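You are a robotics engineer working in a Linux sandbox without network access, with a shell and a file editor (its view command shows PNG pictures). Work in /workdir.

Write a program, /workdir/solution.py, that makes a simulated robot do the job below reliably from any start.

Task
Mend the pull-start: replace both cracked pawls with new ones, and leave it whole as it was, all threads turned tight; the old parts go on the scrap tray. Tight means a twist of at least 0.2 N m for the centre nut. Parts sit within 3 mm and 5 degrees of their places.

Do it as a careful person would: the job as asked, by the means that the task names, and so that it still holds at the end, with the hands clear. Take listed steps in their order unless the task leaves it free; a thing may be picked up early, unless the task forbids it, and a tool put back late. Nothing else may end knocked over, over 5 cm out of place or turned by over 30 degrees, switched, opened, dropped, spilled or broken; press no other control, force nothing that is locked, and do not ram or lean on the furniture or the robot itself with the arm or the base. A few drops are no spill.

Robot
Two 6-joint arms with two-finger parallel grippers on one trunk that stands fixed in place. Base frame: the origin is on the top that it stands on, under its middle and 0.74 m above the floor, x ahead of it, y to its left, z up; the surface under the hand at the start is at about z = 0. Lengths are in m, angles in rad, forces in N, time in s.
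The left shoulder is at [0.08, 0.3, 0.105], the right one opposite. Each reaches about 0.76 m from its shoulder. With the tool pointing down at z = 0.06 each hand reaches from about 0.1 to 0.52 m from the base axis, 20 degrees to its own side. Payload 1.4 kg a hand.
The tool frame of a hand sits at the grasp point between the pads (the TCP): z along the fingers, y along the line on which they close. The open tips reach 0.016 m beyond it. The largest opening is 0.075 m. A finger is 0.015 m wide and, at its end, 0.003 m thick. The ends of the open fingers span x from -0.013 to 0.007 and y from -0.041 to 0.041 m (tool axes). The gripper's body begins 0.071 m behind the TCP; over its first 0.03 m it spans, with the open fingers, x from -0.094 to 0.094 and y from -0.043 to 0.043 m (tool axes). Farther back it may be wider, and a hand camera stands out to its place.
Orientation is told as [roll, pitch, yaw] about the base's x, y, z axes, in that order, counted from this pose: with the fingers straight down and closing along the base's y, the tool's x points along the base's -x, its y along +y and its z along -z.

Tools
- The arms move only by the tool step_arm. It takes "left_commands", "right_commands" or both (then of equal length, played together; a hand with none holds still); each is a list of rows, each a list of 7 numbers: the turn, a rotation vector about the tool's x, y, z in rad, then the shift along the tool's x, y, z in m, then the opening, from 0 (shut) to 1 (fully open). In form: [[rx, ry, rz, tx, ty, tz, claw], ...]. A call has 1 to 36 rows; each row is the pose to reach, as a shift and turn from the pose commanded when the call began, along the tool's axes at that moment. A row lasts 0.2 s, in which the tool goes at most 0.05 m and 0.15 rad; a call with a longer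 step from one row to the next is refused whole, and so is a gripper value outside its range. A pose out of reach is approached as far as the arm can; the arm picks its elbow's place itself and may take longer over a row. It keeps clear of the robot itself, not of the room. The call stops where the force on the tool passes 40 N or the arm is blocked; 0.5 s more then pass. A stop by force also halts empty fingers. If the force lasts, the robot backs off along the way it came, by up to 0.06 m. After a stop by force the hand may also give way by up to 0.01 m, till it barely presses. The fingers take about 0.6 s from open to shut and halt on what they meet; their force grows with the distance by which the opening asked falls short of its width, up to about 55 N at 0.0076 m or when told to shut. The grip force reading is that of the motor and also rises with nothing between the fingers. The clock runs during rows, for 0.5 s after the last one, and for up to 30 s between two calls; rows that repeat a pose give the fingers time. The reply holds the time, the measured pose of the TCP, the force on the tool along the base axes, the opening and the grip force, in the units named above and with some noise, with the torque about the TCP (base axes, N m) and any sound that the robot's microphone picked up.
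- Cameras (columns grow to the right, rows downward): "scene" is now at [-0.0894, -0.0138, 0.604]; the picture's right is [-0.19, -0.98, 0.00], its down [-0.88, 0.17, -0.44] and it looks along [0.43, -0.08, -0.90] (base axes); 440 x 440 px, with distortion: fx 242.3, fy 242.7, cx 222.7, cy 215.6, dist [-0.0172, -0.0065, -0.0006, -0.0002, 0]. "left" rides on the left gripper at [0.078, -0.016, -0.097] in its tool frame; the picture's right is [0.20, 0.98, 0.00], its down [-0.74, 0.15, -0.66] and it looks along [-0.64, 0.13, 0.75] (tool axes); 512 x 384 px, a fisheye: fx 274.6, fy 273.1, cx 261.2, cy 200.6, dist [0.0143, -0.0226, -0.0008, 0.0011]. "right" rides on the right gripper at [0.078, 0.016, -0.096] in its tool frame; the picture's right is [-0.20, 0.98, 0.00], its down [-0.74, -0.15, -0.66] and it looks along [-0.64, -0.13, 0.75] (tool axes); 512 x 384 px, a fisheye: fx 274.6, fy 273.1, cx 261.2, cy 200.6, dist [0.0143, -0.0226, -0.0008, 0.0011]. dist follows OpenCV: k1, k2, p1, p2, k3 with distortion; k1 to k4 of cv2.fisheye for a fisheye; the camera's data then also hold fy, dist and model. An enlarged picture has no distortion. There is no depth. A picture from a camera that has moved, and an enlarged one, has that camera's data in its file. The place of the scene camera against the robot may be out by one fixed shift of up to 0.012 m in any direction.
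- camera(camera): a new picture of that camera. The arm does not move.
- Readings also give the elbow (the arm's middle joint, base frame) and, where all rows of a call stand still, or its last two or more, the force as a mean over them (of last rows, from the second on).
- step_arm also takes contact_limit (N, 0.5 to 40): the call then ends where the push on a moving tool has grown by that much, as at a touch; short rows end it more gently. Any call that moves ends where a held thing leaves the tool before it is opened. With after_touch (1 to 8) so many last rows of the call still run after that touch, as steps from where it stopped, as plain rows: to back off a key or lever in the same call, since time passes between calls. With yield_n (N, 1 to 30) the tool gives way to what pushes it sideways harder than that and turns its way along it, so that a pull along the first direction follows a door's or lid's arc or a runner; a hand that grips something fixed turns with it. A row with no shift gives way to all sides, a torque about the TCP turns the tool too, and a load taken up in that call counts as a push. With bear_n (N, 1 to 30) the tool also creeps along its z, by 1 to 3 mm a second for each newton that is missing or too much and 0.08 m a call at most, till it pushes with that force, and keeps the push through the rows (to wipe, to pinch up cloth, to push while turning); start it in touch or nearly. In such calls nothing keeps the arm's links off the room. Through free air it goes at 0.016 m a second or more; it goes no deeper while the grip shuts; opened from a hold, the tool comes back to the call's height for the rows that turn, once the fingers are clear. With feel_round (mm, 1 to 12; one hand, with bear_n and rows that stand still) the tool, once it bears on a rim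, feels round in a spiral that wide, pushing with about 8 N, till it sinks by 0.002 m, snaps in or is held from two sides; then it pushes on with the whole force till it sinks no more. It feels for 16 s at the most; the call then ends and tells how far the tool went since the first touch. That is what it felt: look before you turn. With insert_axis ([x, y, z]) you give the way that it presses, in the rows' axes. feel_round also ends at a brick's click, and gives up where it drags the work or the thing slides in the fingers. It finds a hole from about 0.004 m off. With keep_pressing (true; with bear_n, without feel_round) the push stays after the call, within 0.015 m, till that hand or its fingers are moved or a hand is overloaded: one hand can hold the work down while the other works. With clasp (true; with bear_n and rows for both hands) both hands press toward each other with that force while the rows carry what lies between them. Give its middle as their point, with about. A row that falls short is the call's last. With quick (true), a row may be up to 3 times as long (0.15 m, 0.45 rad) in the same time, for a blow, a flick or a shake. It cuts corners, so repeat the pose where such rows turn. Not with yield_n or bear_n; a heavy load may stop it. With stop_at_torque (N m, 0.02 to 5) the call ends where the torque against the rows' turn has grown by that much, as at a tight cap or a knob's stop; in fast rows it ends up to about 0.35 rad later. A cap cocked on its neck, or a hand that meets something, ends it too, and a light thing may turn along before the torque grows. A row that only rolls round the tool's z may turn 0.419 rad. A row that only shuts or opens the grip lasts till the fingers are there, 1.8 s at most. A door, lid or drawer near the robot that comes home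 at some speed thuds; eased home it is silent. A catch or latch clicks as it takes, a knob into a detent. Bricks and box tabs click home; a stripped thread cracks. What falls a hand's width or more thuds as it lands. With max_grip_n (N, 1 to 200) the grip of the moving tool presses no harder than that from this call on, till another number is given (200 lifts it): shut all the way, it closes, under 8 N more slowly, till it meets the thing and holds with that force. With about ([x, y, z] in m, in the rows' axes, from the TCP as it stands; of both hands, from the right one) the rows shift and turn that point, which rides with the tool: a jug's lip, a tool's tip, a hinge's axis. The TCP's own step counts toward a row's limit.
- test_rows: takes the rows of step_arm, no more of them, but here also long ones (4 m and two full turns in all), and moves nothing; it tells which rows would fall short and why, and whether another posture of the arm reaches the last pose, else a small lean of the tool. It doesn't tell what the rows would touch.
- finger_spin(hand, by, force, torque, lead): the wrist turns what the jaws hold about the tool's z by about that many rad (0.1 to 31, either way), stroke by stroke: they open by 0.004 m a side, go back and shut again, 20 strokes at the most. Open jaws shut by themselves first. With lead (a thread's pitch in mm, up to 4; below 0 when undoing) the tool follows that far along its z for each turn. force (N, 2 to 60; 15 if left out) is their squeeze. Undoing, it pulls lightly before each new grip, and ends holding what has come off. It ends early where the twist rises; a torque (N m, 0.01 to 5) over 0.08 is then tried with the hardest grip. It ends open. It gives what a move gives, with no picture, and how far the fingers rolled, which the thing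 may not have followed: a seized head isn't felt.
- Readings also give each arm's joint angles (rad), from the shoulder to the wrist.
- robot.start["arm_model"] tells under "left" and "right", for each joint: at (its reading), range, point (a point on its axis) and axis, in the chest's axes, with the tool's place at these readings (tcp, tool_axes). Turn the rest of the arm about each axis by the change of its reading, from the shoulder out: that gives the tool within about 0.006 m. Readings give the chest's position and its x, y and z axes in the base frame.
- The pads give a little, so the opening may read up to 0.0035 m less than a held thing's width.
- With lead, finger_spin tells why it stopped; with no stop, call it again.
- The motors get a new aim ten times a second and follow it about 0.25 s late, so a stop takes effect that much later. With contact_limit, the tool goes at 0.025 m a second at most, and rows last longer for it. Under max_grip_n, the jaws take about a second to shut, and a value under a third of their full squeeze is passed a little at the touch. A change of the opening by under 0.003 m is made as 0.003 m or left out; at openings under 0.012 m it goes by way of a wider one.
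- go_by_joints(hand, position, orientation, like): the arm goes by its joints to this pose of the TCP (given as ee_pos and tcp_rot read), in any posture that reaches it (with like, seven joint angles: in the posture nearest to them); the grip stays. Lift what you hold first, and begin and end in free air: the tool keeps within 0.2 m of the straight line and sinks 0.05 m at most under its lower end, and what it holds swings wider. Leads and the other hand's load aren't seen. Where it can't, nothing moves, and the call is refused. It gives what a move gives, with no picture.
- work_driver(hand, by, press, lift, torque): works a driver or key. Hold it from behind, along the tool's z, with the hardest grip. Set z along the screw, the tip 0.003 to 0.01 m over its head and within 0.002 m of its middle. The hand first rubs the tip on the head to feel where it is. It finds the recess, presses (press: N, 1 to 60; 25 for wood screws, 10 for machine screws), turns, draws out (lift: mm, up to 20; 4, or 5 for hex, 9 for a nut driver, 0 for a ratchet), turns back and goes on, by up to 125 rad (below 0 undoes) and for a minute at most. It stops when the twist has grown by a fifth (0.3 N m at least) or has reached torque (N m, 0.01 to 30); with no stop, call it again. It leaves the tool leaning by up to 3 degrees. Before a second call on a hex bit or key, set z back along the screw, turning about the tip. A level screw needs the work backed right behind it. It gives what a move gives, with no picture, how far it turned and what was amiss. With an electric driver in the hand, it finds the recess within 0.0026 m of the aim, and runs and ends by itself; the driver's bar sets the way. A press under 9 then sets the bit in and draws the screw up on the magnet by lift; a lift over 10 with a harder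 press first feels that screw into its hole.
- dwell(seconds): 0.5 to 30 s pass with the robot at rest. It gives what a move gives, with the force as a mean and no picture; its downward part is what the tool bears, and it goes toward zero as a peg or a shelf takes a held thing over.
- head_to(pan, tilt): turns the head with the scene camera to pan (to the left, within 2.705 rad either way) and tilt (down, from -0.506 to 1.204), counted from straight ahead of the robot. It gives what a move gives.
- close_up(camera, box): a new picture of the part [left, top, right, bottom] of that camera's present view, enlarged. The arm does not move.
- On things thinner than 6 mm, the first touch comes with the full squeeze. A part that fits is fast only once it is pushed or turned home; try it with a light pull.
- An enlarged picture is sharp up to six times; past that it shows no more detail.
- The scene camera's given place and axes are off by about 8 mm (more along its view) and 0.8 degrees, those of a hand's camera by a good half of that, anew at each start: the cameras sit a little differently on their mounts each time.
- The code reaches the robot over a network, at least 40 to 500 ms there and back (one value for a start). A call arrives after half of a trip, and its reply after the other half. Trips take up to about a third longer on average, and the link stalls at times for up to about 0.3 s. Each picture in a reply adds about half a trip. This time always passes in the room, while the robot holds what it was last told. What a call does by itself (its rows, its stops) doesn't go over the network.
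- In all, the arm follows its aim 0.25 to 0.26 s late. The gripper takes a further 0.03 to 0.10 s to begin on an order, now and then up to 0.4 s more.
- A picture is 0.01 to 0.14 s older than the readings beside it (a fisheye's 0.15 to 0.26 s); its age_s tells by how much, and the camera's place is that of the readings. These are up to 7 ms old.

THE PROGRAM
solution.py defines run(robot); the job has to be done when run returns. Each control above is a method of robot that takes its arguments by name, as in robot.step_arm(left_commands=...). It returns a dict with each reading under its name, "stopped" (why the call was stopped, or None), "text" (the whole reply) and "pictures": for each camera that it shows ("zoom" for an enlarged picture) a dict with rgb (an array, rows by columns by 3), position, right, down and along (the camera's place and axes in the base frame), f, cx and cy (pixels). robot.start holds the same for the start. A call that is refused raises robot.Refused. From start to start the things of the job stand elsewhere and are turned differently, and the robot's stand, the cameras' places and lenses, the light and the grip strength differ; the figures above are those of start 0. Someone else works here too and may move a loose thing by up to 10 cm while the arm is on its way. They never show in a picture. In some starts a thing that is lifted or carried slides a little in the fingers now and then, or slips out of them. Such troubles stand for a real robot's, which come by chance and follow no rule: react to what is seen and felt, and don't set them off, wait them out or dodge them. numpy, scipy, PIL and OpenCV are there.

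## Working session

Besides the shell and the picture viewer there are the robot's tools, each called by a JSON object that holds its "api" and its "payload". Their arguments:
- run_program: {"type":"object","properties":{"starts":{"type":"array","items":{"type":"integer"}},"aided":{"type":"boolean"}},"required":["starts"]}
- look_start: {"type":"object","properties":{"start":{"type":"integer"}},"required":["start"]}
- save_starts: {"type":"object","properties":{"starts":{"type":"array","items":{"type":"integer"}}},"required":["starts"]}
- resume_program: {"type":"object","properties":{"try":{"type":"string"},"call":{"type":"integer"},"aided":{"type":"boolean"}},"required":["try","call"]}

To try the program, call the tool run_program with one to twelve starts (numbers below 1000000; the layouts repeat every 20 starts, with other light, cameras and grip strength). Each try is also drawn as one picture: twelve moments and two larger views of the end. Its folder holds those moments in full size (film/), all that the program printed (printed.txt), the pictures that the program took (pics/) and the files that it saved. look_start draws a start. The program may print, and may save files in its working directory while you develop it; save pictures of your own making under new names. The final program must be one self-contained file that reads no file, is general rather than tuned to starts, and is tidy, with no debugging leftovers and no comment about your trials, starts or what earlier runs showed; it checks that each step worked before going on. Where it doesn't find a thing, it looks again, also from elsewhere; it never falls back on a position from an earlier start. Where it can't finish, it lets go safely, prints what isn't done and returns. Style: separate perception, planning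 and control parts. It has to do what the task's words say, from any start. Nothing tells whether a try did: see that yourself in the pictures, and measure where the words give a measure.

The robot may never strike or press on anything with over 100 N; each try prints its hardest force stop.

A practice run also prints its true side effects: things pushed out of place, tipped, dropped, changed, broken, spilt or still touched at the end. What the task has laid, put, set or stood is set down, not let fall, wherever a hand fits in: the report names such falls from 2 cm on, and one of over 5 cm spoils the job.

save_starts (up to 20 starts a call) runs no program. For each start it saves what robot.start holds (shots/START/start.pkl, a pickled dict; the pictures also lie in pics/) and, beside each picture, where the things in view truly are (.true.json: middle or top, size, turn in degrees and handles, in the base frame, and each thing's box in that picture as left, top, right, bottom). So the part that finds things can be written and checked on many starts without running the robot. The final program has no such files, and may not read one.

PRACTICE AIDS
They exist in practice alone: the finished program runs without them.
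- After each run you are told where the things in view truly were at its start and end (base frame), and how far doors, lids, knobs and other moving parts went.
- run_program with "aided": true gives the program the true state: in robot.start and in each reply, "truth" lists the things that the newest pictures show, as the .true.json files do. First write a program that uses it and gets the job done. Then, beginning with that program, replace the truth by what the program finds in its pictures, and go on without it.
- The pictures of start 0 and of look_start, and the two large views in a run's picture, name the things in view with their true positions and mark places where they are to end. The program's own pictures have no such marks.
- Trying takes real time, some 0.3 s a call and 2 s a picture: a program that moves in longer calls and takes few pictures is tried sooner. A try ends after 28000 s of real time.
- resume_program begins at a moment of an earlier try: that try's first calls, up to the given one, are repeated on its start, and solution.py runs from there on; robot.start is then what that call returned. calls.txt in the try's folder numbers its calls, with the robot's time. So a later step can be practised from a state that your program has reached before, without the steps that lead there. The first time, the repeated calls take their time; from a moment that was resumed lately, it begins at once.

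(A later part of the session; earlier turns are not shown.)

```bash
cd /workdir && sed -n 1,620p /tmp/final_038.py | head -c 29000
```

```text
"""Replace the two cracked pawls of a pull-start and put it together again.

Perception  fits outlines of the known parts to the pictures.  The housing's green rim is the
            reference that ties the head camera and both (inexact) arms to one frame.
Control     moves the soft arms in that frame, making up for their friction.
Planning    picks arms, grips and places, and runs the steps of the job, checking each of them.

Poses are 4 x 4 matrices in metres; a twist is a rotation vector followed by a shift.
"""
from collections import namedtuple
from itertools import chain, islice

import cv2
import numpy as np
from scipy import ndimage, signal
from scipy.spatial.transform import Rotation

MM = 0.001
DEG = np.pi / 180
ALONG, ACROSS, UP = np.eye(3)


class Trouble(Exception):
    """A step of the job could not be done."""


class Hindered(Trouble):
    """Something went wrong that another try may get over."""


class Lost(Trouble):
    """A thing is not where it was last seen."""

    def __init__(self, thing):
        super().__init__("a thing is not to be seen")
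        self.thing = thing


# ---------------------------------------------------------------------------------------------
# Geometry
# ---------------------------------------------------------------------------------------------

def pose_of(rotation=np.eye(3), position=(0, 0, 0)):
    pose = np.eye(4)
    pose[:3, :3] = rotation
    pose[:3, 3] = position
    return pose


def shift(x=0.0, y=0.0, z=0.0):
    return pose_of(position=(x, y, z))


def turn(vector):
    return pose_of(cv2.Rodrigues(np.array(vector, float))[0])


def flat(x, y, z, yaw=0.0):
    """The pose of a thing that lies level."""
    return shift(x, y, z) @ turn(UP * yaw)


def raised(pose, height):
    return shift(z=height) @ pose


def levelled(pose, point):
    """The pose with its tilt taken out, turning about a point of the thing."""
    return flat(*carry(pose, point), yaw_of(pose)) @ shift(*-np.asarray(point))


def turned_about(point, vector):
    return shift(*point) @ turn(vector) @ shift(*-point)


def turn_between(start, end):
    """The shortest turn from one direction to another."""
    return turn(unit(np.cross(start, end)) * np.arccos(np.clip(start @ end, -1, 1)))


def inverse(pose):
    return pose_of(pose[:3, :3].T, -pose[:3, :3].T @ pose[:3, 3])


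def carry(pose, points):
    return np.asarray(points) @ pose[:3, :3].T + pose[:3, 3]


def from_twist(twist):
    return shift(*twist[3:]) @ turn(twist[:3])


def to_twist(pose):
    return np.r_[Rotation.from_matrix(pose[:3, :3]).as_rotvec(), pose[:3, 3]]


def blend(start, end, share):
    return start @ from_twist(share * to_twist(inverse(start) @ end))


def yaw_of(pose):
    return np.arctan2(pose[1, 0], pose[0, 0])


def tilt_of(pose):
    return np.arccos(np.clip(pose[2, 2], -1, 1))


def wrap(angle):
    return (angle + np.pi) % (2 * np.pi) - np.pi


def unit(vectors):
    return vectors / (np.linalg.norm(vectors, axis=-1, keepdims=True) + 1e-12)


def apart(first, second):
    """The level distance between two poses."""
    return np.linalg.norm(first[:2, 3] - second[:2, 3])


def spread(angles, lengths):
    """Standard deviations of a twist, from degrees and millimetres."""
    return np.r_[np.ones(3) * angles * DEG, np.ones(3) * lengths * MM]


def square_up(matrix):
    left, _, right = np.linalg.svd(matrix)
    return left @ right


POINTING_DOWN = pose_of(np.diag([-1.0, 1.0, -1.0]))


# ---------------------------------------------------------------------------------------------
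# Perception: pictures, and outlines fitted to them
# ---------------------------------------------------------------------------------------------

SHADES = {
    "green": lambda r, g, b: g - b,
    "brass": lambda r, g, b: np.min([g - b, 3 * r - 2 * g - b, 2.5 * g - r - 1.5 * b], 0).clip(0),
    "red": lambda r, g, b: r - g,
    "ruddy": lambda r, g, b: 150 * (r - g) / (r + g + 20),
    "brown": lambda r, g, b: 2 * np.minimum(r - g, g - b).clip(0),
    "light": lambda r, g, b: (r + g + b) / 3,
}


class View:
    """One picture with its lens, and the best known pose of its camera."""

    def __init__(self, picture):
        self.rgb = np.asarray(picture["rgb"], np.float32)
        self.size = np.array(self.rgb.shape[1::-1])
        self.focal = np.array([picture["f"], picture.get("fy", picture["f"])])
        self.centre = np.array([picture["cx"], picture["cy"]]) - 0.5
        self.model = picture.get("model")
        self.dist = np.array(picture.get("dist", np.zeros(5)), float)
        axes = np.array([picture["right"], picture["down"], picture["along"]]).T
        self.told_pose = pose_of(square_up(axes), picture["position"])
        self.pose = self.told_pose
        self._shades = {"colour": self.rgb}

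    def shade(self, name):
        if name not in self._shades:
            self._shades[name] = SHADES[name](*np.moveaxis(self.rgb, -1, 0))
        return self._shades[name]

    def blurred(self, name, width):
        if (name, width) not in self._shades:
            self._shades[name, width] = cv2.GaussianBlur(self.shade(name), (0, 0), width)
        return self._shades[name, width]

    def _bend(self, angle):
        return 1 + sum(k * angle ** (2 * n + 2) for n, k in enumerate(self.dist[:4]))

    def lens(self, points):
        """Pixels of points that are given in the camera's axes."""
        if self.model == "fisheye":
            off_axis = np.hypot(points[..., 0], points[..., 1]) + 1e-12
            angle = np.arctan2(off_axis, points[..., 2])
            plane = points[..., :2] * (angle * self._bend(angle) / off_axis)[..., None]
        else:
            plane = points[..., :2] / np.maximum(points[..., 2:], MM)
            if self.model == "radial":
                k1, k2, p1, p2, k3 = self.dist
                x, y = plane[..., 0], plane[..., 1]
                r2 = x * x + y * y
                gain = 1 + r2 * (k1 + r2 * (k2 + r2 * k3))
                plane = np.stack([x * gain + 2 * p1 * x * y + p2 * (r2 + 2 * x * x),
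                                  y * gain + p1 * (r2 + 2 * y * y) + 2 * p2 * x * y], -1)
        return plane * self.focal + self.centre

    def pixels(self, points, pose=np.eye(4)):
        return self.lens(carry(inverse(self.pose) @ pose, points))

    def rays(self, pixels):
        plane = (np.asarray(pixels, float) - self.centre) / self.focal
        if self.model == "fisheye":
            radius = np.linalg.norm(plane, axis=-1, keepdims=True) + 1e-12
            angle = radius
            for _ in range(8):
                angle = radius / self._bend(angle)
            rays = np.concatenate([plane * np.sin(angle) / radius, np.cos(angle)], -1)
        else:
            rays = np.concatenate([plane, np.ones_like(plane[..., :1])], -1)
            for _ in range(5):
                rays[..., :2] += plane - (self.lens(rays) - self.centre) / self.focal
        return unit(rays) @ self.pose[:3, :3].T

    def on_level(self, pixels, height):
        """The points at the given height that these pixels show."""
        rays = self.rays(pixels)
        eye = self.pose[:3, 3]
        return eye + rays * (height - eye[2]) / np.minimum(rays[..., 2:], -0.02)

    def shows(self, pixels, margin=4):
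        return np.all((pixels > margin) & (pixels < self.size - 1 - margin), axis=-1)

    def pixels_per_mm(self, pose):
        return self.focal[0] * MM / np.linalg.norm(pose[:3, 3] - self.pose[:3, 3])


def sample(image, pixels):
    grid = pixels.reshape(-1, pixels.shape[-2], 2).astype(np.float32)
    values = cv2.remap(image, grid[..., 0], grid[..., 1], cv2.INTER_LINEAR,
                       borderMode=cv2.BORDER_REPLICATE)
    return values.reshape(pixels.shape[:-1] + image.shape[2:])


# Points on a thing's edges, in its own axes.  Going outward the shade falls (sense 1), rises
# (sense -1) or changes either way (sense 0).
Edges = namedtuple("Edges", "points outward tangent sense")
# Support is the share of an outline that agrees with the picture, at these pixels.
Fit = namedtuple("Fit", "pose information support pixels", defaults=(None, None, 0.0, ()))


def join(*edges):
    return Edges(*(np.concatenate(field) for field in zip(*edges)))


def only(edges, chosen):
    return Edges(*(field[chosen] for field in edges))


def arc(radius, height, angles, centre=(0, 0), sense=1):
    outward = np.stack([np.cos(angles), np.sin(angles), 0 * angles], -1)
    return Edges(np.r_[centre, height] + radius * outward, outward, np.cross(UP, outward),
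                 np.full(len(angles), sense))


def line(start, end, outward, count, sense=1):
    start, end = np.array(start, float), np.array(end, float)
    shares = (np.arange(count)[:, None] + 0.5) / count
    return Edges(start + shares * (end - start), np.tile(unit(np.array(outward, float)), (count, 1)),
                 np.tile(unit(end - start), (count, 1)), np.full(count, sense))


def facing(edges, eye):
    """How far the wall under each edge point is turned to the eye, from -1 to 1."""
    return np.sum(unit(eye - edges.points) * edges.outward, -1)


def drawn(view, edges, pose):
    """The pixels of the edges, and their outward directions in the picture."""
    pixels = view.pixels(edges.points, pose)
    along = unit(view.pixels(edges.points + 1e-4 * edges.tangent, pose) - pixels)
    out = view.pixels(edges.points + 1e-4 * edges.outward, pose) - pixels
    normals = np.stack([along[:, 1], -along[:, 0]], -1)
    return pixels, normals * np.where(np.sum(normals * out, -1) < 0, -1, 1)[:, None]


def signed(slopes, sense):
    """Edge strength from the slopes of a shade (or of all three colours) going outward."""
    if slopes.ndim == 3:
        return np.linalg.norm(slopes, axis=-1) / np.sqrt(3)
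    return np.where(sense[:, None] == 0, np.abs(slopes), -slopes * sense[:, None])


def find_edges(image, pixels, normals, sense, reach, ample):
    """For each pixel, the offset along its normal to the nearest strong edge, and that edge's strength."""
    step = 0.5
    offsets = np.arange(-reach - 3, reach + 3.01, step)
    lines = pixels[:, None] + offsets[None, :, None] * normals[:, None]
    sideways = np.stack([-normals[:, 1], normals[:, 0]], -1)[:, None]
    profiles = sum(sample(image, lines + k * sideways) for k in (-1, 0, 1)) / 3
    slopes = ndimage.gaussian_filter1d(profiles, 1 / step, axis=1, order=1) / step
    strength, offsets = signed(slopes, sense)[:, 5:-5], offsets[5:-5]
    before, here, after = strength[:, :-2], strength[:, 1:-1], strength[:, 2:]
    peaks = np.where((here >= before) & (here >= after), here, 0)
    best = np.argmax(peaks / (1 + peaks / ample) / (1 + (offsets[1:-1] / reach) ** 2), axis=1)
    a, b, c = (field[np.arange(len(best)), best] for field in (before, peaks, after))
    fine = np.clip(0.5 * (a - c) / np.minimum(a - 2 * b + c, -1e-6), -1, 1)
    return offsets[1:-1][best] + step * fine, b


class Outline:
    """What a kind of thing looks like: its edges as seen from an eye, and the shade they show in."""
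    shade = "colour"
    faintest, ample = 3.0, np.inf      # the weakest edge that counts, and the strength that is enough

    def edges(self, eye):
        raise NotImplementedError

    def visible(self, view, pose, hidden=None):
        edges = self.edges(carry(inverse(pose), view.pose[:3, 3]))
        shown = view.shows(view.pixels(edges.points, pose))
        if hidden is not None:
            shown &= ~hidden(carry(pose, edges.points))
        return only(edges, shown)

    def scores(self, view, pose, blur, hidden=None, moves=np.zeros((1, 2))):
        """How well the edges lie on those of the blurred picture, after each of these moves in pixels."""
        edges, image = self.visible(view, pose, hidden), view.blurred(self.shade, blur)
        if len(edges.points) < 12:
            return np.zeros(len(moves))
        pixels, normals = drawn(view, edges, pose)
        places, span = pixels[:, None] + moves[None], blur * normals[:, None]
        strength = signed(sample(image, places + span) - sample(image, places - span), edges.sense)
        return np.mean(strength / (np.abs(strength) + 4 * self.faintest), axis=0)

    def slide(self, view, pose, reach, hidden=None, grain=14):
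        """Slides the outline over the picture, by up to reach pixels, to where it fits best."""
        edges = self.visible(view, pose, hidden)
        if len(edges.points) < 12:
            return pose
        step = max(1.0, reach / grain)
        steps = np.arange(-reach, reach + 0.1, step)
        moves = np.stack(np.meshgrid(steps, steps), -1).reshape(-1, 2)
        best = moves[np.argmax(self.scores(view, pose, step, hidden, moves))]
        middle = view.pixels(edges.points, pose).mean(0)
        before, after = view.rays(np.array([middle, middle + best]))
        distance = np.linalg.norm(carry(pose, edges.points).mean(0) - view.pose[:3, 3])
        return shift(*(distance * (after - before))) @ pose

    def spin(self, view, pose, reach, hidden=None):
        """Turns the outline about its axis, by up to reach, to where it fits best."""
        poses = [pose @ turn(UP * angle) for angle in np.arange(-reach, reach, 2 * DEG)]
        return max(poses, key=lambda turned: self.scores(view, turned, 2, hidden).item())

    def fit(self, view, pose, doubt, reaches, expected=None, hidden=None, noise=0.6):
        """Refines a pose; doubt is how far it may be from the expected one, in the thing's axes."""
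        expected = pose if expected is None else expected
        prior = np.diag(doubt ** -2.0)
        for reach in reaches:
            edges = self.visible(view, pose, hidden)
            if len(edges.points) < 12:
                return Fit(pose)
            pixels, normals = drawn(view, edges, pose)
            offsets, strength = find_edges(view.shade(self.shade), pixels, normals, edges.sense, reach, self.ample)
            targets = pixels + offsets[:, None] * normals
            trust = np.clip(strength / self.faintest - 0.7, 0, 1)

            def misses(candidate):
                return np.sum((view.pixels(edges.points, candidate) - targets) * normals, -1)

            for _ in range(4):
                miss = misses(pose)
                slopes = np.stack([misses(pose @ from_twist(nudge)) - miss
                                   for nudge in np.eye(6) * 1e-6], -1) / 1e-6
                weights = trust / (1 + (miss / (0.3 * reach)) ** 2) / max(noise, 0.2 * reach) ** 2
                information = slopes.T @ (weights[:, None] * slopes)
                pull = slopes.T @ (weights * miss) + prior @ to_twist(inverse(expected) @ pose)
                pose = pose @ from_twist(-np.linalg.solve(information + prior, pull))
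        agree = (np.abs(misses(pose)) < 0.5 * reach) & (trust > 0.3)
        return Fit(pose, information, agree.mean(), targets[agree])


# ---------------------------------------------------------------------------------------------
# Perception: the shapes of the things.  Heights of the housing count from the table.
# ---------------------------------------------------------------------------------------------

BOARD_TOP, REEL_TOP, PIN_TOP, STUD_TOP = 11 * MM, 41 * MM, 52 * MM, 82 * MM
TIP = 16 * MM                      # how far the fingers reach beyond the tool point
FULL_OPENING = 75 * MM
TURN = np.arange(0, 360, 3) * DEG


class Rim(Outline):
    """The green rim of the housing with its three lugs."""
    shade = "green"
    height, inner, outer, reel = 34 * MM, 70.06 * MM, 76 * MM, 64 * MM

    def __init__(self):
        between_lugs = np.abs(wrap(3 * TURN)) > 45 * DEG
        outside, holes = [arc(self.outer, self.height, TURN[between_lugs])], []
        for number, angle in enumerate(np.array([0, 120, 240]) * DEG):
            way = np.array([np.cos(angle), np.sin(angle)])
            around = np.arange(-80, 81, 10) * DEG
            if number == 0:                    # the rope's guide stands out beyond this lug
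                around = around[np.abs(around) > 65 * DEG]
            outside.append(arc(9.94 * MM, self.height, angle + around, 82.2 * MM * way))
            holes.append(arc(2.9 * MM, self.height, TURN[::8], 84.3 * MM * way, sense=-1))
        self.inside = arc(self.inner, 34.85 * MM, TURN, sense=-1)
        self.outside, self.holes = join(*outside), join(*holes)

    def edges(self, eye):
        edges = join(self.inside, only(self.outside, facing(self.outside, eye) < 0),
                     only(self.holes, facing(self.holes, eye) > 0))
        sight = eye - edges.points
        over_reel = edges.points + sight * (REEL_TOP - edges.points[:, 2:]) / sight[:, 2:]
        return only(edges, np.linalg.norm(over_reel[:, :2], axis=1) > self.reel)


class Fingers(Outline):
    """The ends of the two dark fingers, in the tool's axes."""
    shade = "light"
    faintest = 2.0
    # Corners of one finger: x, y beyond its pad, z.
    far_edge = np.array([[-6.4, 0, 14.35], [-18.7, 0.07, 1.2], [-31.2, 0.9, -12.6]]) * MM
    back = np.array([[5.3, 2.87, 14.8], [5.2, 5.65, -0.3], [5.1, 7.5, -10.3]]) * MM
    point = np.array([[4.4, 0.9, 16], [4.4, 1.9, 16]]) * MM

    def __init__(self, opening):
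        lines = []
        for side in (-1, 1):
            far, back, point = ((corners + [0, opening / 2, 0]) * [1, side, 1]
                                for corners in (self.far_edge, self.back, self.point))
            lines += [line(*far[:2], (0, -side, 0), 12, -1), line(*far[1:], (0, -side, 0), 8, -1),
                      line(*back[:2], (0, side, 0), 12, -1), line(*back[1:], (0, side, 0), 6, -1),
                      line(*point, UP, 8, -1)]
        self.lines = join(*lines)

    def edges(self, eye):
        return self.lines


def behind_fingers(tool, opening, eye):
    """A test for points that the fingers may hide from the eye."""
    to_tool = inverse(tool)
    eye = carry(to_tool, eye)

    def hidden(points):
        points = carry(to_tool, points)
        x, y, z = np.moveaxis(points[:, None] + np.linspace(0.01, 0.7, 90)[:, None]
                              * (eye - points)[:, None], -1, 0)
        rise = TIP - z
        depth = np.abs(y) - opening / 2
        thickness = np.maximum(3.5 * MM + 0.19 * rise, 0.42 * rise - 2 * MM)
        inside = ((rise > -0.7 * MM) & (depth > -0.5 * MM) & (depth < thickness + 0.7 * MM)
                  & (x < 6.5 * MM + 0.07 * rise) & (x > -7.5 * MM - 0.95 * rise))
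        body = (z < -55 * MM) & (x < 20 * MM)
        return (inside | body).any(1)
    return hidden


def behind_rim(housing, eye, hidden):
    """Widens such a test to the points beside the housing that its rim hides."""
    def test(points):
        sight = eye - points
        crossing = points + sight * (Rim.height - points[:, 2:]) / sight[:, 2:]
        covered = np.linalg.norm(crossing[:, :2] - housing[:2, 3], axis=1) < Rim.outer + MM
        return hidden(points) | covered & (points[:, 2] < Rim.height)
    return test


class Prism(Outline):
    """A low body with upright, bevelled walls, known by its silhouette and its tint.

    Sizes are given in millimetres.  The silhouette repeats after a turn of period.  A shiny face
    may mirror the lamp, and then shows no tint.
    """

    def __init__(self, contour, foot, top, bevel, period, shade, tint, roughness=0.4, taper=0, shiny=False):
        self.contour, self.period, self.shade, self.tint = contour, period, shade, tint
        self.insets = np.array([bevel + taper, taper, 0, bevel]) * MM
        self.levels = np.array([foot, foot + bevel, top - bevel, top]) * MM
        self.roughness, self.shiny = roughness, shiny
        self.radius = np.linalg.norm(contour.points, axis=1).max()
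        self.middle = UP * self.levels.mean()
        self.corners = np.vstack([contour.points, contour.points + UP * top * MM])
        self.face = 0.7 * contour.points + UP * top * MM

    def edges(self, eye):
        points, outward = self.contour.points, self.contour.outward
        towards = eye - points
        corner = np.argmin(np.outer(towards[:, 2], self.insets)
                           + np.outer(np.sum(towards * outward, -1), self.levels), axis=1)
        return self.contour._replace(points=points - self.insets[corner, None] * outward
                                     + self.levels[corner, None] * UP)

    def search(self, view, near, radius, hidden=None):
        """Likely poses within radius of a pose, at its height and tilt, the best first."""
        step = max(0.7 * MM, radius / 100)
        cells = int((radius + self.radius) / step) + 2
        axis = np.arange(-cells, cells + 1) * step
        x, y, z = carry(near, self.middle)
        grid = np.stack(np.meshgrid(x + axis, y + axis, z), -1)[:, :, 0]
        power = 2 if self.shade == "colour" else 1
        field = self._slopes(view, grid, step) ** power
        turns = np.arange(-self.period / 2, self.period / 2, 10 * DEG) if self.period else [0]
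        poses = [near @ turn(UP * angle) for angle in turns]
        scores = [signal.correlate(field, self._stencil(view, pose, step, power, hidden), "same", "fft").real
                  for pose in poses]
        inside = np.abs(axis) <= radius
        best = np.max(scores, 0) * inside * inside[:, None]
        highest = ndimage.maximum_filter(best, int(self.radius / step / 2) * 2 + 1)
        peaks = sorted(map(tuple, np.argwhere((best == highest) & (best > 0.15))), key=lambda peak: -best[peak])
        return [shift(axis[column], axis[row]) @ poses[np.argmax([score[row, column] for score in scores])]
                for row, column in peaks[:5]]

    def _slopes(self, view, grid, step):
        """The way in which the shade falls over a level grid, as complex numbers of up to unit size."""
        pixels = view.pixels(grid)
        blur = max(0.5, 0.5 * step / MM * view.pixels_per_mm(shift(*grid.mean((0, 1)))))
        image = sample(view.blurred("light" if self.shade == "colour" else self.shade, blur), pixels)
        field = -(cv2.Sobel(image, -1, 1, 0) + 1j * cv2.Sobel(image, -1, 0, 1)) / 8
        return field / (np.abs(field) + 0.7 * self.faintest) * view.shows(pixels)

    def _stencil(self, view, pose, step, power, hidden):
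        """The silhouette's outward directions, laid out on such a grid."""
        edges = self.edges(carry(inverse(pose), view.pose[:3, 3]))
        if hidden is not None:
            edges = only(edges, ~hidden(carry(pose, edges.points)))
        middle = carry(pose, self.middle)
        places = view.on_level(view.pixels(edges.points, pose), middle[2]) - middle
        half = int(np.abs(places[:, :2]).max(initial=step) / step) + 1
        stencil = np.zeros((2 * half + 1,) * 2, complex)
        columns, rows = np.round(places[:, :2] / step).astype(int).T + half
        weights = edges.sense if power == 1 else np.ones(len(places))
        np.add.at(stencil, (rows, columns), weights * (edges.outward @ pose[:2, :3].T @ [1, 1j]) ** power)
        return stencil / max(np.abs(weights).sum(), 20)

    def match(self, view, pose, doubt, expected=None, hidden=None, first_reach=1.6):
        """A fit whose support is nil unless enough of the thing shows and its tint is right."""
        reaches = np.geomspace(max(first_reach, 2 * self.roughness), self.roughness, 5)
        reaches = np.maximum(reaches * view.pixels_per_mm(pose), np.linspace(3, 1.5, 5))
        fit = self.fit(view, pose, doubt, reaches, expected, hidden)
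        face = carry(fit.pose, self.face)
        face = face[view.shows(view.pixels(face)) & (True if hidden is None else ~hidden(face))]
        if len(fit.pixels) < 0.25 * len(self.contour.points) or len(face) < 5:
            return fit._replace(support=0.0)
        r, g, b = np.median(sample(view.rgb, view.pixels(face)[None])[0], 0) + 1
        glares = self.shiny and min(r, g) > 160
        return fit if glares or self.tint(g / r, b / r) else fit._replace(support=0.0)


class Pawl(Prism):
    """A pawl: its top face with the hole, and the foot of the walls that are turned to the eye."""

    def __init__(self, shade, tint, roughness):
        super().__init__(PAWL_CONTOUR, 0, 12, 0.85, 360 * DEG, shade, tint, roughness)
        self.hole = arc(2.75 * MM, 11.55 * MM, TURN[::5], PAWL_HOLE[:2], sense=-1)

    def edges(self, eye):
        silhouette = super().edges(eye)
        top = np.where(silhouette.points[:, 2:] > self.middle[2], silhouette.points,
                       self.contour.points + UP * self.levels[2])
        foot = only(silhouette, facing(silhouette, eye) > 0.12)
        return join(silhouette._replace(points=top), foot._replace(sense=0 * foot.sense), self.hole)


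class Wire(Prism):
    """A prism in any attitude: all of its edges that are in sight, and a ring on its foot or top."""
    faintest, ample = 2.0, 4.0

    def __init__(self, prism, rings):
        inset = prism.insets[-1] / 3
        contour = prism.contour._replace(points=prism.contour.points - inset * prism.contour.outward)
        super().__init__(contour, *(prism.levels[[0, -1]] + [inset, -inset]) / MM, 0, prism.period, "colour",
                         prism.tint, 1.0)
        self.rings, self.face = rings, 0.7 * contour.points + self.middle
        self.stout = np.ptp(self.levels) > 3 * MM
        self.sure = 0.7 if self.stout else 0.6         # the least support that is believed
        self.bent = np.sum(contour.outward * np.roll(contour.outward, 1, 0), -1) < np.cos(25 * DEG)

    def edges(self, eye):
        contour, (foot, top) = self.contour, self.levels[[0, -1]]
        shown, edges = facing(contour, eye - self.middle) > 0, []
        for level, way, ring in zip((foot, top), (-1, 1), self.rings):
            face_on = way * unit(eye - level * UP)[2]
            edges.append(only(contour._replace(points=contour.points + level * UP), shown | (face_on > 0)))
            edges += [ring] * int(face_on > 0.3)
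        flanks = (shown != np.roll(shown, 1)) | (shown & self.bent)
        joints = (contour.points + np.roll(contour.points, 1, 0)) / 2
        for point, outward in zip(joints[flanks], contour.outward[flanks]):
            edges.append(line(point + foot * UP, point + top * UP, outward, int((top - foot) / MM)))
        edges = join(*edges)
        return edges._replace(sense=0 * edges.sense)

    def attitudes(self, sight, yaw):
        """The turns with which a thing rests on a face or its edge, and those with which it may lean."""
        def tilted(tilts, step):
            return [turn(UP * way) @ turn(ACROSS * tilt * DEG) for tilt in tilts for way in TURN[::step]]

        if not self.period:
            overturned = [turn(ALONG * np.pi)] + tilted([90], 5) if self.stout else []
            return [np.eye(4)] + overturned, tilted([15, 35, 55, 75], 10)
        rolled = [turn(UP * way) @ turn(ALONG * roll) for way in (yaw, yaw + np.pi) for roll in TURN[::15]]
        level_axis = unit(np.cross(sight, carry(turn(UP * yaw), ALONG)))
        return rolled[::2], [turn(level_axis * pitch * DEG) @ turned
                             for pitch in range(-54, 55, 18) for turned in rolled]

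    def find(self, view, guess, hidden=None):
        """Of the attitudes that look roughly like the guess, the one that explains the most edges."""
        scale, middle = view.pixels_per_mm(guess), carry(guess, self.middle)
        reach = max(7, 0.45 * self.radius / MM) * scale

        def merit(fit):
            if not fit.support or np.linalg.eigvalsh(np.cov(fit.pixels.T))[0] < (2.5 * scale) ** 2:
                return 0.0             # a thing seen edge on cannot be told from any straight edge
            return len({tuple(cell) for cell in np.round(fit.pixels / scale)}) * fit.support

        def leaning_merit(fit):
            return merit(fit) * (0.83 if self.period else 0.9 - 0.25 * np.sin(tilt_of(fit.pose)) ** 2)

        def best_of(turns, tilt, worth):
            fits = []
            for turned in turns:
                start = shift(*middle) @ turned @ shift(*-self.middle)
                doubt = spread(np.hypot(tilt, 10 * turned[2, :3]) * [1, 1, 1 if self.period else 0.01], 6)
                for pose in (start, self.slide(view, start, reach, hidden, grain=10)):
                    fits.append((self.match(view, pose, doubt, hidden=hidden, first_reach=2.5), doubt))
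            fits.sort(key=lambda pair: -worth(pair[0]))
            return max((self.match(view, fit.pose, doubt, hidden=hidden) for fit, doubt in fits[:7]), key=worth)

        resting, leaning = self.attitudes(middle - view.pose[:3, 3], yaw_of(guess))
        resting, leaning = best_of(resting, 0.2, merit), best_of(leaning + [pose_of(guess[:3, :3])], 10, leaning_merit)
        best = leaning if leaning_merit(leaning) > merit(resting) else resting
        return best if merit(best) else best._replace(support=0.0)
```

{"api": "run_program", "payload": {"starts": [2400,2401,2402,2403,2404,2405,2406,2407,2408,2409]}}

```text
start 2400: the program ran to its end; ended at 659 s after 432 calls; force stops 0; side effects: none; picture: runs/038_start2400/film.png
truly, at the start (base frame, m): white pawl middle [0.255, -0.03, 0.017], turned 138.0 degrees; white pawl middle [0.175, -0.058, 0.017], turned -99.0 degrees; pawl retainer middle [0.265, 0.1, 0.059], turned -90.0 degrees; friction washer middle [0.265, 0.1, 0.068], turned -90.0 degrees; centre nut middle [0.265, 0.1, 0.079], turned -90.0 degrees; cracked pawl middle [0.236, 0.086, 0.047], turned -105.0 degrees; cracked pawl middle [0.294, 0.114, 0.047], turned 75.0 degrees; scrap tray middle [0.405, -0.101, 0.024], turned -102.0 degrees; blue t-shirt middle [0.326, -0.417, 0.05], its own corners (two of the hem, then the upper outer ends) [[0.369, -0.318, 0.006], [0.35, -0.35, 0.005], [0.286, -0.32, 0.034], [0.301, -0.32, 0.008]], the middle of its top edge [0.305, -0.475, 0.082], 12% lying open; washing basket middle [0.32, -0.42, 0.045], turned 0.0 degrees; pull-start job board middle [0.3, 0.1, 0.005], turned -90.0 degrees; pull-start middle [0.291, 0.1, 0.046], turned -90.0 degrees; pull-start leaflet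 middle [0.576, 0.096, 0.133], turned -89.0 degrees
truly, at the end (base frame, m): white pawl middle [0.297, 0.109, 0.047], turned 66.0 degrees; white pawl middle [0.237, 0.09, 0.047], turned -112.0 degrees; pawl retainer middle [0.267, 0.1, 0.059], turned -102.0 degrees; friction washer middle [0.267, 0.1, 0.068], turned -97.0 degrees; centre nut middle [0.267, 0.1, 0.079], turned -40.0 degrees; cracked pawl middle [0.411, -0.074, 0.021], turned -146.0 degrees; cracked pawl middle [0.402, -0.124, 0.021], turned 78.0 degrees; scrap tray middle [0.405, -0.101, 0.024], turned -102.0 degrees; blue t-shirt middle [0.326, -0.417, 0.05], its own corners (two of the hem, then the upper outer ends) [[0.369, -0.318, 0.006], [0.35, -0.35, 0.005], [0.286, -0.32, 0.034], [0.301, -0.32, 0.008]], the middle of its top edge [0.305, -0.475, 0.082], 12% lying open; washing basket middle [0.32, -0.42, 0.045], turned 0.0 degrees; pull-start middle [0.293, 0.096, 0.046], turned -98.0 degrees; pull-start job board middle [0.3, 0.1, 0.005], turned -90.0 degrees; pull-start leaflet middle [0.576, 0.096, 0.133], turned -89.0 degrees
The nut slipped out of the left hand.
Both pawls are replaced and the nut is tight.

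start 2401: the program ran to its end; ended at 676 s after 438 calls; force stops 0; side effects: none; picture: runs/038_start2401/film.png
truly, at the start (base frame, m): white pawl middle [0.191, -0.127, 0.017], turned 5.0 degrees; white pawl middle [0.272, -0.137, 0.017], turned -106.0 degrees; pawl retainer middle [0.265, 0.1, 0.059], turned -90.0 degrees; friction washer middle [0.265, 0.1, 0.068], turned -90.0 degrees; centre nut middle [0.265, 0.1, 0.079], turned -90.0 degrees; cracked pawl middle [0.236, 0.086, 0.047], turned -105.0 degrees; cracked pawl middle [0.294, 0.114, 0.047], turned 75.0 degrees; scrap tray middle [0.383, -0.112, 0.024], turned 178.0 degrees; blue t-shirt middle [0.326, -0.417, 0.05], its own corners (two of the hem, then the upper outer ends) [[0.369, -0.318, 0.006], [0.35, -0.35, 0.005], [0.286, -0.32, 0.034], [0.301, -0.32, 0.008]], the middle of its top edge [0.305, -0.475, 0.082], 12% lying open; washing basket middle [0.32, -0.42, 0.045], turned 0.0 degrees; pull-start job board middle [0.3, 0.1, 0.005], turned -90.0 degrees; pull-start middle [0.291, 0.1, 0.046], turned -90.0 degrees; pull-start leaflet middle [0.586, 0.114, 0.133], turned -91.0 degrees
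truly, at the end (base frame, m): white pawl middle [0.241, 0.091, 0.047], turned -115.0 degrees; white pawl middle [0.302, 0.108, 0.047], turned 65.0 degrees; pawl retainer middle [0.272, 0.099, 0.059], turned -100.0 degrees; friction washer middle [0.272, 0.099, 0.068], turned -28.0 degrees; centre nut middle [0.272, 0.1, 0.079], turned -56.0 degrees; cracked pawl middle [0.358, -0.114, 0.021], turned -137.0 degrees; cracked pawl middle [0.407, -0.112, 0.021], turned 133.0 degrees; scrap tray middle [0.383, -0.112, 0.024], turned 178.0 degrees; blue t-shirt middle [0.326, -0.417, 0.05], its own corners (two of the hem, then the upper outer ends) [[0.369, -0.318, 0.006], [0.35, -0.35, 0.005], [0.286, -0.32, 0.034], [0.301, -0.32, 0.008]], the middle of its top edge [0.305, -0.475, 0.082], 12% lying open; washing basket middle [0.32, -0.42, 0.045], turned 0.0 degrees; pull-start middle [0.297, 0.095, 0.046], turned -100.0 degrees; pull-start job board middle [0.3, 0.1, 0.005], turned -90.0 degrees; pull-start leaflet middle [0.586, 0.114, 0.133], turned -91.0 degrees
The washer slipped out of the left hand.
Both pawls are replaced and the nut is tight.

start 2402: the program ran to its end; ended at 604 s after 383 calls; force stops 0; side effects: none; picture: runs/038_start2402/film.png
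truly, at the start (base frame, m): white pawl middle [0.16, -0.026, 0.017], turned -49.0 degrees; white pawl middle [0.166, -0.073, 0.017], turned 176.0 degrees; pawl retainer middle [0.265, 0.15, 0.059], turned -90.0 degrees; friction washer middle [0.265, 0.15, 0.068], turned -90.0 degrees; centre nut middle [0.265, 0.15, 0.079], turned -90.0 degrees; cracked pawl middle [0.236, 0.136, 0.047], turned -105.0 degrees; cracked pawl middle [0.294, 0.164, 0.047], turned 75.0 degrees; scrap tray middle [0.382, -0.046, 0.024], turned 45.0 degrees; blue t-shirt middle [0.326, -0.367, 0.05], its own corners (two of the hem, then the upper outer ends) [[0.369, -0.268, 0.006], [0.35, -0.3, 0.005], [0.286, -0.27, 0.034], [0.301, -0.27, 0.008]], the middle of its top edge [0.304, -0.426, 0.082], 12% lying open; washing basket middle [0.32, -0.37, 0.045], turned 0.0 degrees; pull-start job board middle [0.3, 0.15, 0.005], turned -90.0 degrees; pull-start middle [0.291, 0.15, 0.046], turned -90.0 degrees; pull-start leaflet middle [0.584, 0.147, 0.133], turned -92.0 degrees
truly, at the end (base frame, m): white pawl middle [0.297, 0.163, 0.047], turned 67.0 degrees; white pawl middle [0.236, 0.143, 0.047], turned -113.0 degrees; pawl retainer middle [0.266, 0.153, 0.059], turned -97.0 degrees; friction washer middle [0.266, 0.153, 0.068], turned -98.0 degrees; centre nut middle [0.266, 0.153, 0.079], turned -64.0 degrees; cracked pawl middle [0.4, -0.027, 0.021], turned -136.0 degrees; cracked pawl middle [0.365, -0.062, 0.021], turned 135.0 degrees; scrap tray middle [0.382, -0.046, 0.024], turned 45.0 degrees; blue t-shirt middle [0.326, -0.367, 0.05], its own corners (two of the hem, then the upper outer ends) [[0.369, -0.268, 0.006], [0.35, -0.3, 0.005], [0.286, -0.27, 0.034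], [0.301, -0.27, 0.008]], the middle of its top edge [0.304, -0.426, 0.082], 12% lying open; washing basket middle [0.32, -0.37, 0.045], turned 0.0 degrees; pull-start middle [0.292, 0.15, 0.046], turned -98.0 degrees; pull-start job board middle [0.3, 0.15, 0.005], turned -90.0 degrees; pull-start leaflet middle [0.584, 0.147, 0.133], turned -92.0 degrees
Both pawls are replaced and the nut is tight.

start 2403: the program ran to its end; ended at 959 s after 457 calls; force stops 0; side effects: none; picture: runs/038_start2403/film.png
truly, at the start (base frame, m): white pawl middle [0.308, -0.179, 0.017], turned -21.0 degrees; white pawl middle [0.211, -0.153, 0.017], turned 78.0 degrees; pawl retainer middle [0.315, 0.05, 0.059], turned -90.0 degrees; friction washer middle [0.315, 0.05, 0.068], turned -90.0 degrees; centre nut middle [0.315, 0.05, 0.079], turned -90.0 degrees; cracked pawl middle [0.286, 0.036, 0.047], turned -105.0 degrees; cracked pawl middle [0.344, 0.064, 0.047], turned 75.0 degrees; scrap tray middle [0.411, -0.147, 0.024], turned 95.0 degrees; blue t-shirt middle [0.376, -0.467, 0.05], its own corners (two of the hem, then the upper outer ends) [[0.419, -0.368, 0.006], [0.4, -0.4, 0.005], [0.336, -0.37, 0.034], [0.351, -0.37, 0.008]], the middle of its top edge [0.355, -0.525, 0.082], 12% lying open; washing basket middle [0.37, -0.47, 0.045], turned 0.0 degrees; pull-start middle [0.341, 0.05, 0.046], turned -90.0 degrees; pull-start job board middle [0.35, 0.05, 0.005], turned -90.0 degrees; pull-start leaflet middle [0.638, 0.019, 0.133], turned -90.0 degrees
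truly, at the end (base frame, m): white pawl middle [0.349, 0.061, 0.047], turned 67.0 degrees; white pawl middle [0.288, 0.041, 0.047], turned -112.0 degrees; pawl retainer middle [0.319, 0.051, 0.059], turned -97.0 degrees; friction washer middle [0.318, 0.051, 0.068], turned -97.0 degrees; centre nut middle [0.318, 0.051, 0.079], turned 174.0 degrees; cracked pawl middle [0.413, -0.17, 0.021], turned -174.0 degrees; cracked pawl middle [0.408, -0.123, 0.021], turned -40.0 degrees; scrap tray middle [0.411, -0.147, 0.024], turned 95.0 degrees; blue t-shirt middle [0.376, -0.467, 0.05], its own corners (two of the hem, then the upper outer ends) [[0.419, -0.368, 0.006], [0.4, -0.4, 0.005], [0.336, -0.37, 0.034], [0.351, -0.37, 0.008]], the middle of its top edge [0.355, -0.525, 0.082], 12% lying open; washing basket middle [0.37, -0.47, 0.045], turned 0.0 degrees; pull-start middle [0.344, 0.048, 0.046], turned -98.0 degrees; pull-start job board middle [0.35, 0.05, 0.005], turned -90.0 degrees
Both pawls are replaced and the nut is tight.

start 2404: the program ran to its end; ended at 820 s after 450 calls; force stops 0; side effects: none; picture: runs/038_start2404/film.png
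truly, at the start (base frame, m): white pawl middle [0.184, -0.156, 0.012], turned -42.0 degrees; white pawl middle [0.25, -0.149, 0.017], turned 24.0 degrees; pawl retainer middle [0.315, 0.05, 0.059], turned -90.0 degrees; friction washer middle [0.315, 0.05, 0.068], turned -90.0 degrees; centre nut middle [0.315, 0.05, 0.079], turned -90.0 degrees; cracked pawl middle [0.286, 0.036, 0.047], turned -105.0 degrees; cracked pawl middle [0.344, 0.064, 0.047], turned 75.0 degrees; scrap tray middle [0.425, -0.155, 0.024], turned -90.0 degrees; blue t-shirt middle [0.376, -0.467, 0.05], its own corners (two of the hem, then the upper outer ends) [[0.419, -0.368, 0.006], [0.4, -0.4, 0.005], [0.336, -0.37, 0.034], [0.351, -0.37, 0.008]], the middle of its top edge [0.355, -0.525, 0.082], 12% lying open; washing basket middle [0.37, -0.47, 0.045], turned 0.0 degrees; pull-start middle [0.341, 0.05, 0.046], turned -90.0 degrees; pull-start job board middle [0.35, 0.05, 0.005], turned -90.0 degrees; pull-start leaflet middle [0.628, 0.088, 0.133], turned -92.0 degrees
truly, at the end (base frame, m): white pawl middle [0.347, 0.061, 0.047], turned 69.0 degrees; white pawl middle [0.287, 0.039, 0.047], turned -111.0 degrees; pawl retainer middle [0.317, 0.05, 0.059], turned -96.0 degrees; friction washer middle [0.317, 0.049, 0.068], turned -94.0 degrees; centre nut middle [0.317, 0.05, 0.079], turned -53.0 degrees; cracked pawl middle [0.425, -0.177, 0.021], turned 0.0 degrees; cracked pawl middle [0.429, -0.129, 0.021], turned 45.0 degrees; scrap tray middle [0.425, -0.155, 0.024], turned -90.0 degrees; blue t-shirt middle [0.376, -0.467, 0.05], its own corners (two of the hem, then the upper outer ends) [[0.419, -0.368, 0.006], [0.4, -0.4, 0.005], [0.336, -0.37, 0.034], [0.351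, -0.37, 0.008]], the middle of its top edge [0.355, -0.525, 0.082], 12% lying open; washing basket middle [0.37, -0.47, 0.045], turned 0.0 degrees; pull-start middle [0.343, 0.047, 0.046], turned -95.0 degrees; pull-start job board middle [0.35, 0.05, 0.005], turned -90.0 degrees; pull-start leaflet middle [0.628, 0.088, 0.133], turned -92.0 degrees
Both pawls are replaced and the nut is tight.

start 2405: the program ran to its end; ended at 676 s after 417 calls; force stops 0; side effects: none; picture: runs/038_start2405/film.png
truly, at the start (base frame, m): white pawl middle [0.241, -0.171, 0.017], turned -127.0 degrees; white pawl middle [0.28, -0.134, 0.017], turned -90.0 degrees; pawl retainer middle [0.265, 0.05, 0.059], turned -90.0 degrees; centre nut middle [0.265, 0.05, 0.079], turned -90.0 degrees; cracked pawl middle [0.236, 0.036, 0.047], turned -105.0 degrees; cracked pawl middle [0.294, 0.064, 0.047], turned 75.0 degrees; scrap tray middle [0.375, -0.155, 0.024], turned -90.0 degrees; blue t-shirt middle [0.326, -0.467, 0.05], its own corners (two of the hem, then the upper outer ends) [[0.369, -0.368, 0.006], [0.35, -0.4, 0.005], [0.286, -0.37, 0.034], [0.301, -0.37, 0.008]], the middle of its top edge [0.305, -0.525, 0.082], 12% lying open; washing basket middle [0.32, -0.47, 0.045], turned 0.0 degrees; pull-start job board middle [0.3, 0.05, 0.005], turned -90.0 degrees; pull-start middle [0.291, 0.05, 0.046], turned -90.0 degrees; pull-start leaflet middle [0.58, 0.049, 0.133], turned -91.0 degrees
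truly, at the end (base frame, m): white pawl middle [0.3, 0.063, 0.047], turned 68.0 degrees; white pawl middle [0.24, 0.042, 0.047], turned -112.0 degrees; pawl retainer middle [0.27, 0.052, 0.059], turned -96.0 degrees; friction washer middle [0.27, 0.052, 0.068], turned -98.0 degrees; centre nut middle [0.27, 0.052, 0.079], turned -41.0 degrees; cracked pawl middle [0.376, -0.127, 0.021], turned -135.0 degrees; cracked pawl middle [0.373, -0.179, 0.021], turned 0.0 degrees; scrap tray middle [0.375, -0.155, 0.024], turned -90.0 degrees; blue t-shirt middle [0.326, -0.467, 0.05], its own corners (two of the hem, then the upper outer ends) [[0.369, -0.368, 0.006], [0.35, -0.4, 0.005], [0.286, -0.37, 0.034], [0.301, -0.37, 0.008]], the middle of its top edge [0.305, -0.525, 0.082], 12% lying open; washing basket middle [0.32, -0.47, 0.045], turned 0.0 degrees; pull-start middle [0.296, 0.049, 0.046], turned -97.0 degrees; pull-start job board middle [0.3, 0.05, 0.005], turned -90.0 degrees; pull-start leaflet middle [0.58, 0.049, 0.133], turned -91.0 degrees
Both pawls are replaced and the nut is tight.

start 2406: the program ran to its end; ended at 628 s after 409 calls; force stops 0; side effects: none; picture: runs/038_start2406/film.png
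truly, at the start (base frame, m): white pawl middle [0.149, -0.035, 0.017], turned 131.0 degrees; white pawl middle [0.305, -0.105, 0.017], turned 125.0 degrees; pawl retainer middle [0.265, 0.1, 0.059], turned -90.0 degrees; centre nut middle [0.265, 0.1, 0.079], turned -90.0 degrees; cracked pawl middle [0.236, 0.086, 0.047], turned -105.0 degrees; cracked pawl middle [0.294, 0.114, 0.047], turned 75.0 degrees; scrap tray middle [0.394, -0.098, 0.024], turned -80.0 degrees; blue t-shirt middle [0.326, -0.417, 0.05], its own corners (two of the hem, then the upper outer ends) [[0.369, -0.318, 0.006], [0.35, -0.35, 0.005], [0.286, -0.32, 0.034], [0.301, -0.32, 0.008]], the middle of its top edge [0.305, -0.475, 0.082], 12% lying open; washing basket middle [0.32, -0.42, 0.045], turned 0.0 degrees; pull-start job board middle [0.3, 0.1, 0.005], turned -90.0 degrees; pull-start middle [0.291, 0.1, 0.046], turned -90.0 degrees; pull-start leaflet middle [0.573, 0.065, 0.133], turned -89.0 degrees
truly, at the end (base frame, m): white pawl middle [0.301, 0.107, 0.047], turned 64.0 degrees; white pawl middle [0.24, 0.09, 0.047], turned -115.0 degrees; pawl retainer middle [0.27, 0.098, 0.059], turned -100.0 degrees; friction washer middle [0.27, 0.099, 0.068], turned -98.0 degrees; centre nut middle [0.27, 0.099, 0.079], turned -48.0 degrees; cracked pawl middle [0.397, -0.122, 0.021], turned -170.0 degrees; cracked pawl middle [0.389, -0.073, 0.021], turned 145.0 degrees; scrap tray middle [0.394, -0.098, 0.024], turned -80.0 degrees; blue t-shirt middle [0.326, -0.417, 0.05], its own corners (two of the hem, then the upper outer ends) [[0.369, -0.318, 0.006], [0.35, -0.35, 0.005], [0.286, -0.32, 0.034], [0.301, -0.32, 0.008]], the middle of its top edge [0.305, -0.475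, 0.082], 12% lying open; washing basket middle [0.32, -0.42, 0.045], turned 0.0 degrees; pull-start middle [0.296, 0.094, 0.046], turned -100.0 degrees; pull-start job board middle [0.3, 0.1, 0.005], turned -90.0 degrees; pull-start leaflet middle [0.573, 0.065, 0.133], turned -89.0 degrees
Both pawls are replaced and the nut is tight.

start 2407: the program ran to its end; ended at 617 s after 392 calls; force stops 0; side effects: none; picture: runs/038_start2407/film.png
truly, at the start (base frame, m): white pawl middle [0.132, -0.112, 0.012], turned 172.0 degrees; white pawl middle [0.179, -0.073, 0.017], turned 10.0 degrees; pawl retainer middle [0.265, 0.1, 0.059], turned -90.0 degrees; centre nut middle [0.265, 0.1, 0.079], turned -90.0 degrees; cracked pawl middle [0.236, 0.086, 0.047], turned -105.0 degrees; cracked pawl middle [0.294, 0.114, 0.047], turned 75.0 degrees; scrap tray middle [0.356, -0.103, 0.024], turned -66.0 degrees; blue t-shirt middle [0.326, -0.417, 0.05], its own corners (two of the hem, then the upper outer ends) [[0.369, -0.318, 0.006], [0.35, -0.35, 0.005], [0.286, -0.32, 0.034], [0.301, -0.32, 0.008]], the middle of its top edge [0.305, -0.475, 0.082], 12% lying open; washing basket middle [0.32, -0.42, 0.045], turned 0.0 degrees; pull-start job board middle [0.3, 0.1, 0.005], turned -90.0 degrees; pull-start middle [0.291, 0.1, 0.046], turned -90.0 degrees; pull-start leaflet middle [0.578, 0.094, 0.133], turned -93.0 degrees
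truly, at the end (base frame, m): white pawl middle [0.238, 0.09, 0.047], turned -113.0 degrees; white pawl middle [0.299, 0.11, 0.047], turned 66.0 degrees; pawl retainer middle [0.269, 0.1, 0.059], turned -98.0 degrees; friction washer middle [0.268, 0.099, 0.068], turned -98.0 degrees; centre nut middle [0.269, 0.1, 0.079], turned -61.0 degrees; cracked pawl middle [0.345, -0.08, 0.021], turned -66.0 degrees; cracked pawl middle [0.367, -0.125, 0.021], turned 114.0 degrees; scrap tray middle [0.356, -0.103, 0.024], turned -66.0 degrees; blue t-shirt middle [0.326, -0.417, 0.05], its own corners (two of the hem, then the upper outer ends) [[0.369, -0.318, 0.006], [0.35, -0.35, 0.005], [0.286, -0.32, 0.034], [0.301, -0.32, 0.008]], the middle of its top edge [0.305, -0.475, 0.082], 12% lying open; washing basket middle [0.32, -0.42, 0.045], turned 0.0 degrees; pull-start middle [0.294, 0.096, 0.046], turned -98.0 degrees; pull-start job board middle [0.3, 0.1, 0.005], turned -90.0 degrees; pull-start leaflet middle [0.578, 0.094, 0.133], turned -93.0 degrees
Both pawls are replaced and the nut is tight.

start 2408: the program ran to its end; ended at 644 s after 382 calls; force stops 0; side effects: none; picture: runs/038_start2408/film.png
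truly, at the start (base frame, m): white pawl middle [0.148, -0.127, 0.017], turned -46.0 degrees; white pawl middle [0.238, -0.058, 0.017], turned 12.0 degrees; pawl retainer middle [0.265, 0.1, 0.059], turned -90.0 degrees; centre nut middle [0.265, 0.1, 0.079], turned -90.0 degrees; cracked pawl middle [0.236, 0.086, 0.047], turned -105.0 degrees; cracked pawl middle [0.294, 0.114, 0.047], turned 75.0 degrees; scrap tray middle [0.363, -0.094, 0.024], turned 142.0 degrees; blue t-shirt middle [0.326, -0.417, 0.05], its own corners (two of the hem, then the upper outer ends) [[0.369, -0.318, 0.006], [0.35, -0.35, 0.005], [0.286, -0.32, 0.034], [0.301, -0.32, 0.008]], the middle of its top edge [0.305, -0.475, 0.082], 12% lying open; washing basket middle [0.32, -0.42, 0.045], turned 0.0 degrees; pull-start job board middle [0.3, 0.1, 0.005], turned -90.0 degrees; pull-start middle [0.291, 0.1, 0.046], turned -90.0 degrees; pull-start leaflet middle [0.577, 0.066, 0.133], turned -90.0 degrees
truly, at the end (base frame, m): white pawl middle [0.237, 0.091, 0.047], turned -113.0 degrees; white pawl middle [0.298, 0.11, 0.047], turned 66.0 degrees; pawl retainer middle [0.268, 0.1, 0.059], turned -97.0 degrees; friction washer middle [0.268, 0.1, 0.068], turned -97.0 degrees; centre nut middle [0.268, 0.101, 0.079], turned -58.0 degrees; cracked pawl middle [0.344, -0.078, 0.021], turned -38.0 degrees; cracked pawl middle [0.383, -0.108, 0.021], turned 142.0 degrees; scrap tray middle [0.363, -0.094, 0.024], turned 142.0 degrees; blue t-shirt middle [0.326, -0.417, 0.05], its own corners (two of the hem, then the upper outer ends) [[0.369, -0.318, 0.006], [0.35, -0.35, 0.005], [0.286, -0.32, 0.034], [0.301, -0.32, 0.008]], the middle of its top edge [0.305, -0.475, 0.082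], 12% lying open; washing basket middle [0.32, -0.42, 0.045], turned 0.0 degrees; pull-start middle [0.294, 0.097, 0.046], turned -98.0 degrees; pull-start job board middle [0.3, 0.1, 0.005], turned -90.0 degrees; pull-start leaflet middle [0.577, 0.066, 0.133], turned -90.0 degrees
Both pawls are replaced and the nut is tight.

start 2409: the program ran to its end; ended at 920 s after 446 calls; force stops 0; side effects: none; picture: runs/038_start2409/film.png
truly, at the start (base frame, m): white pawl middle [0.299, -0.076, 0.017], turned -77.0 degrees; white pawl middle [0.184, -0.105, 0.013], turned -2.0 degrees; pawl retainer middle [0.315, 0.1, 0.059], turned -90.0 degrees; friction washer middle [0.315, 0.1, 0.068], turned -90.0 degrees; centre nut middle [0.315, 0.1, 0.079], turned -90.0 degrees; cracked pawl middle [0.286, 0.086, 0.047], turned -105.0 degrees; cracked pawl middle [0.344, 0.114, 0.047], turned 75.0 degrees; scrap tray middle [0.461, -0.087, 0.024], turned -95.0 degrees; blue t-shirt middle [0.376, -0.417, 0.05], its own corners (two of the hem, then the upper outer ends) [[0.419, -0.318, 0.006], [0.4, -0.35, 0.005], [0.336, -0.32, 0.034], [0.351, -0.32, 0.008]], the middle of its top edge [0.355, -0.475, 0.082], 12% lying open; washing basket middle [0.37, -0.42, 0.045], turned 0.0 degrees; pull-start middle [0.341, 0.1, 0.046], turned -90.0 degrees; pull-start job board middle [0.35, 0.1, 0.005], turned -90.0 degrees; pull-start leaflet middle [0.63, 0.1, 0.133], turned -90.0 degrees
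truly, at the end (base frame, m): white pawl middle [0.347, 0.114, 0.047], turned 69.0 degrees; white pawl middle [0.287, 0.092, 0.047], turned -111.0 degrees; pawl retainer middle [0.317, 0.103, 0.059], turned -96.0 degrees; friction washer middle [0.317, 0.103, 0.068], turned -96.0 degrees; centre nut middle [0.317, 0.103, 0.079], turned 172.0 degrees; cracked pawl middle [0.462, -0.061, 0.021], turned -140.0 degrees; cracked pawl middle [0.458, -0.111, 0.021], turned 130.0 degrees; scrap tray middle [0.461, -0.087, 0.024], turned -95.0 degrees; blue t-shirt middle [0.376, -0.417, 0.05], its own corners (two of the hem, then the upper outer ends) [[0.419, -0.318, 0.006], [0.4, -0.35, 0.005], [0.336, -0.32, 0.034], [0.351, -0.32, 0.008]], the middle of its top edge [0.355, -0.475, 0.082], 12% lying open; washing basket middle [0.37, -0.42, 0.045], turned 0.0 degrees; pull-start middle [0.343, 0.101, 0.046], turned -96.0 degrees; pull-start job board middle [0.35, 0.1, 0.005], turned -90.0 degrees; pull-start leaflet middle [0.63, 0.1, 0.133], turned -90.0 degrees
Both pawls are replaced and the nut is tight.
```

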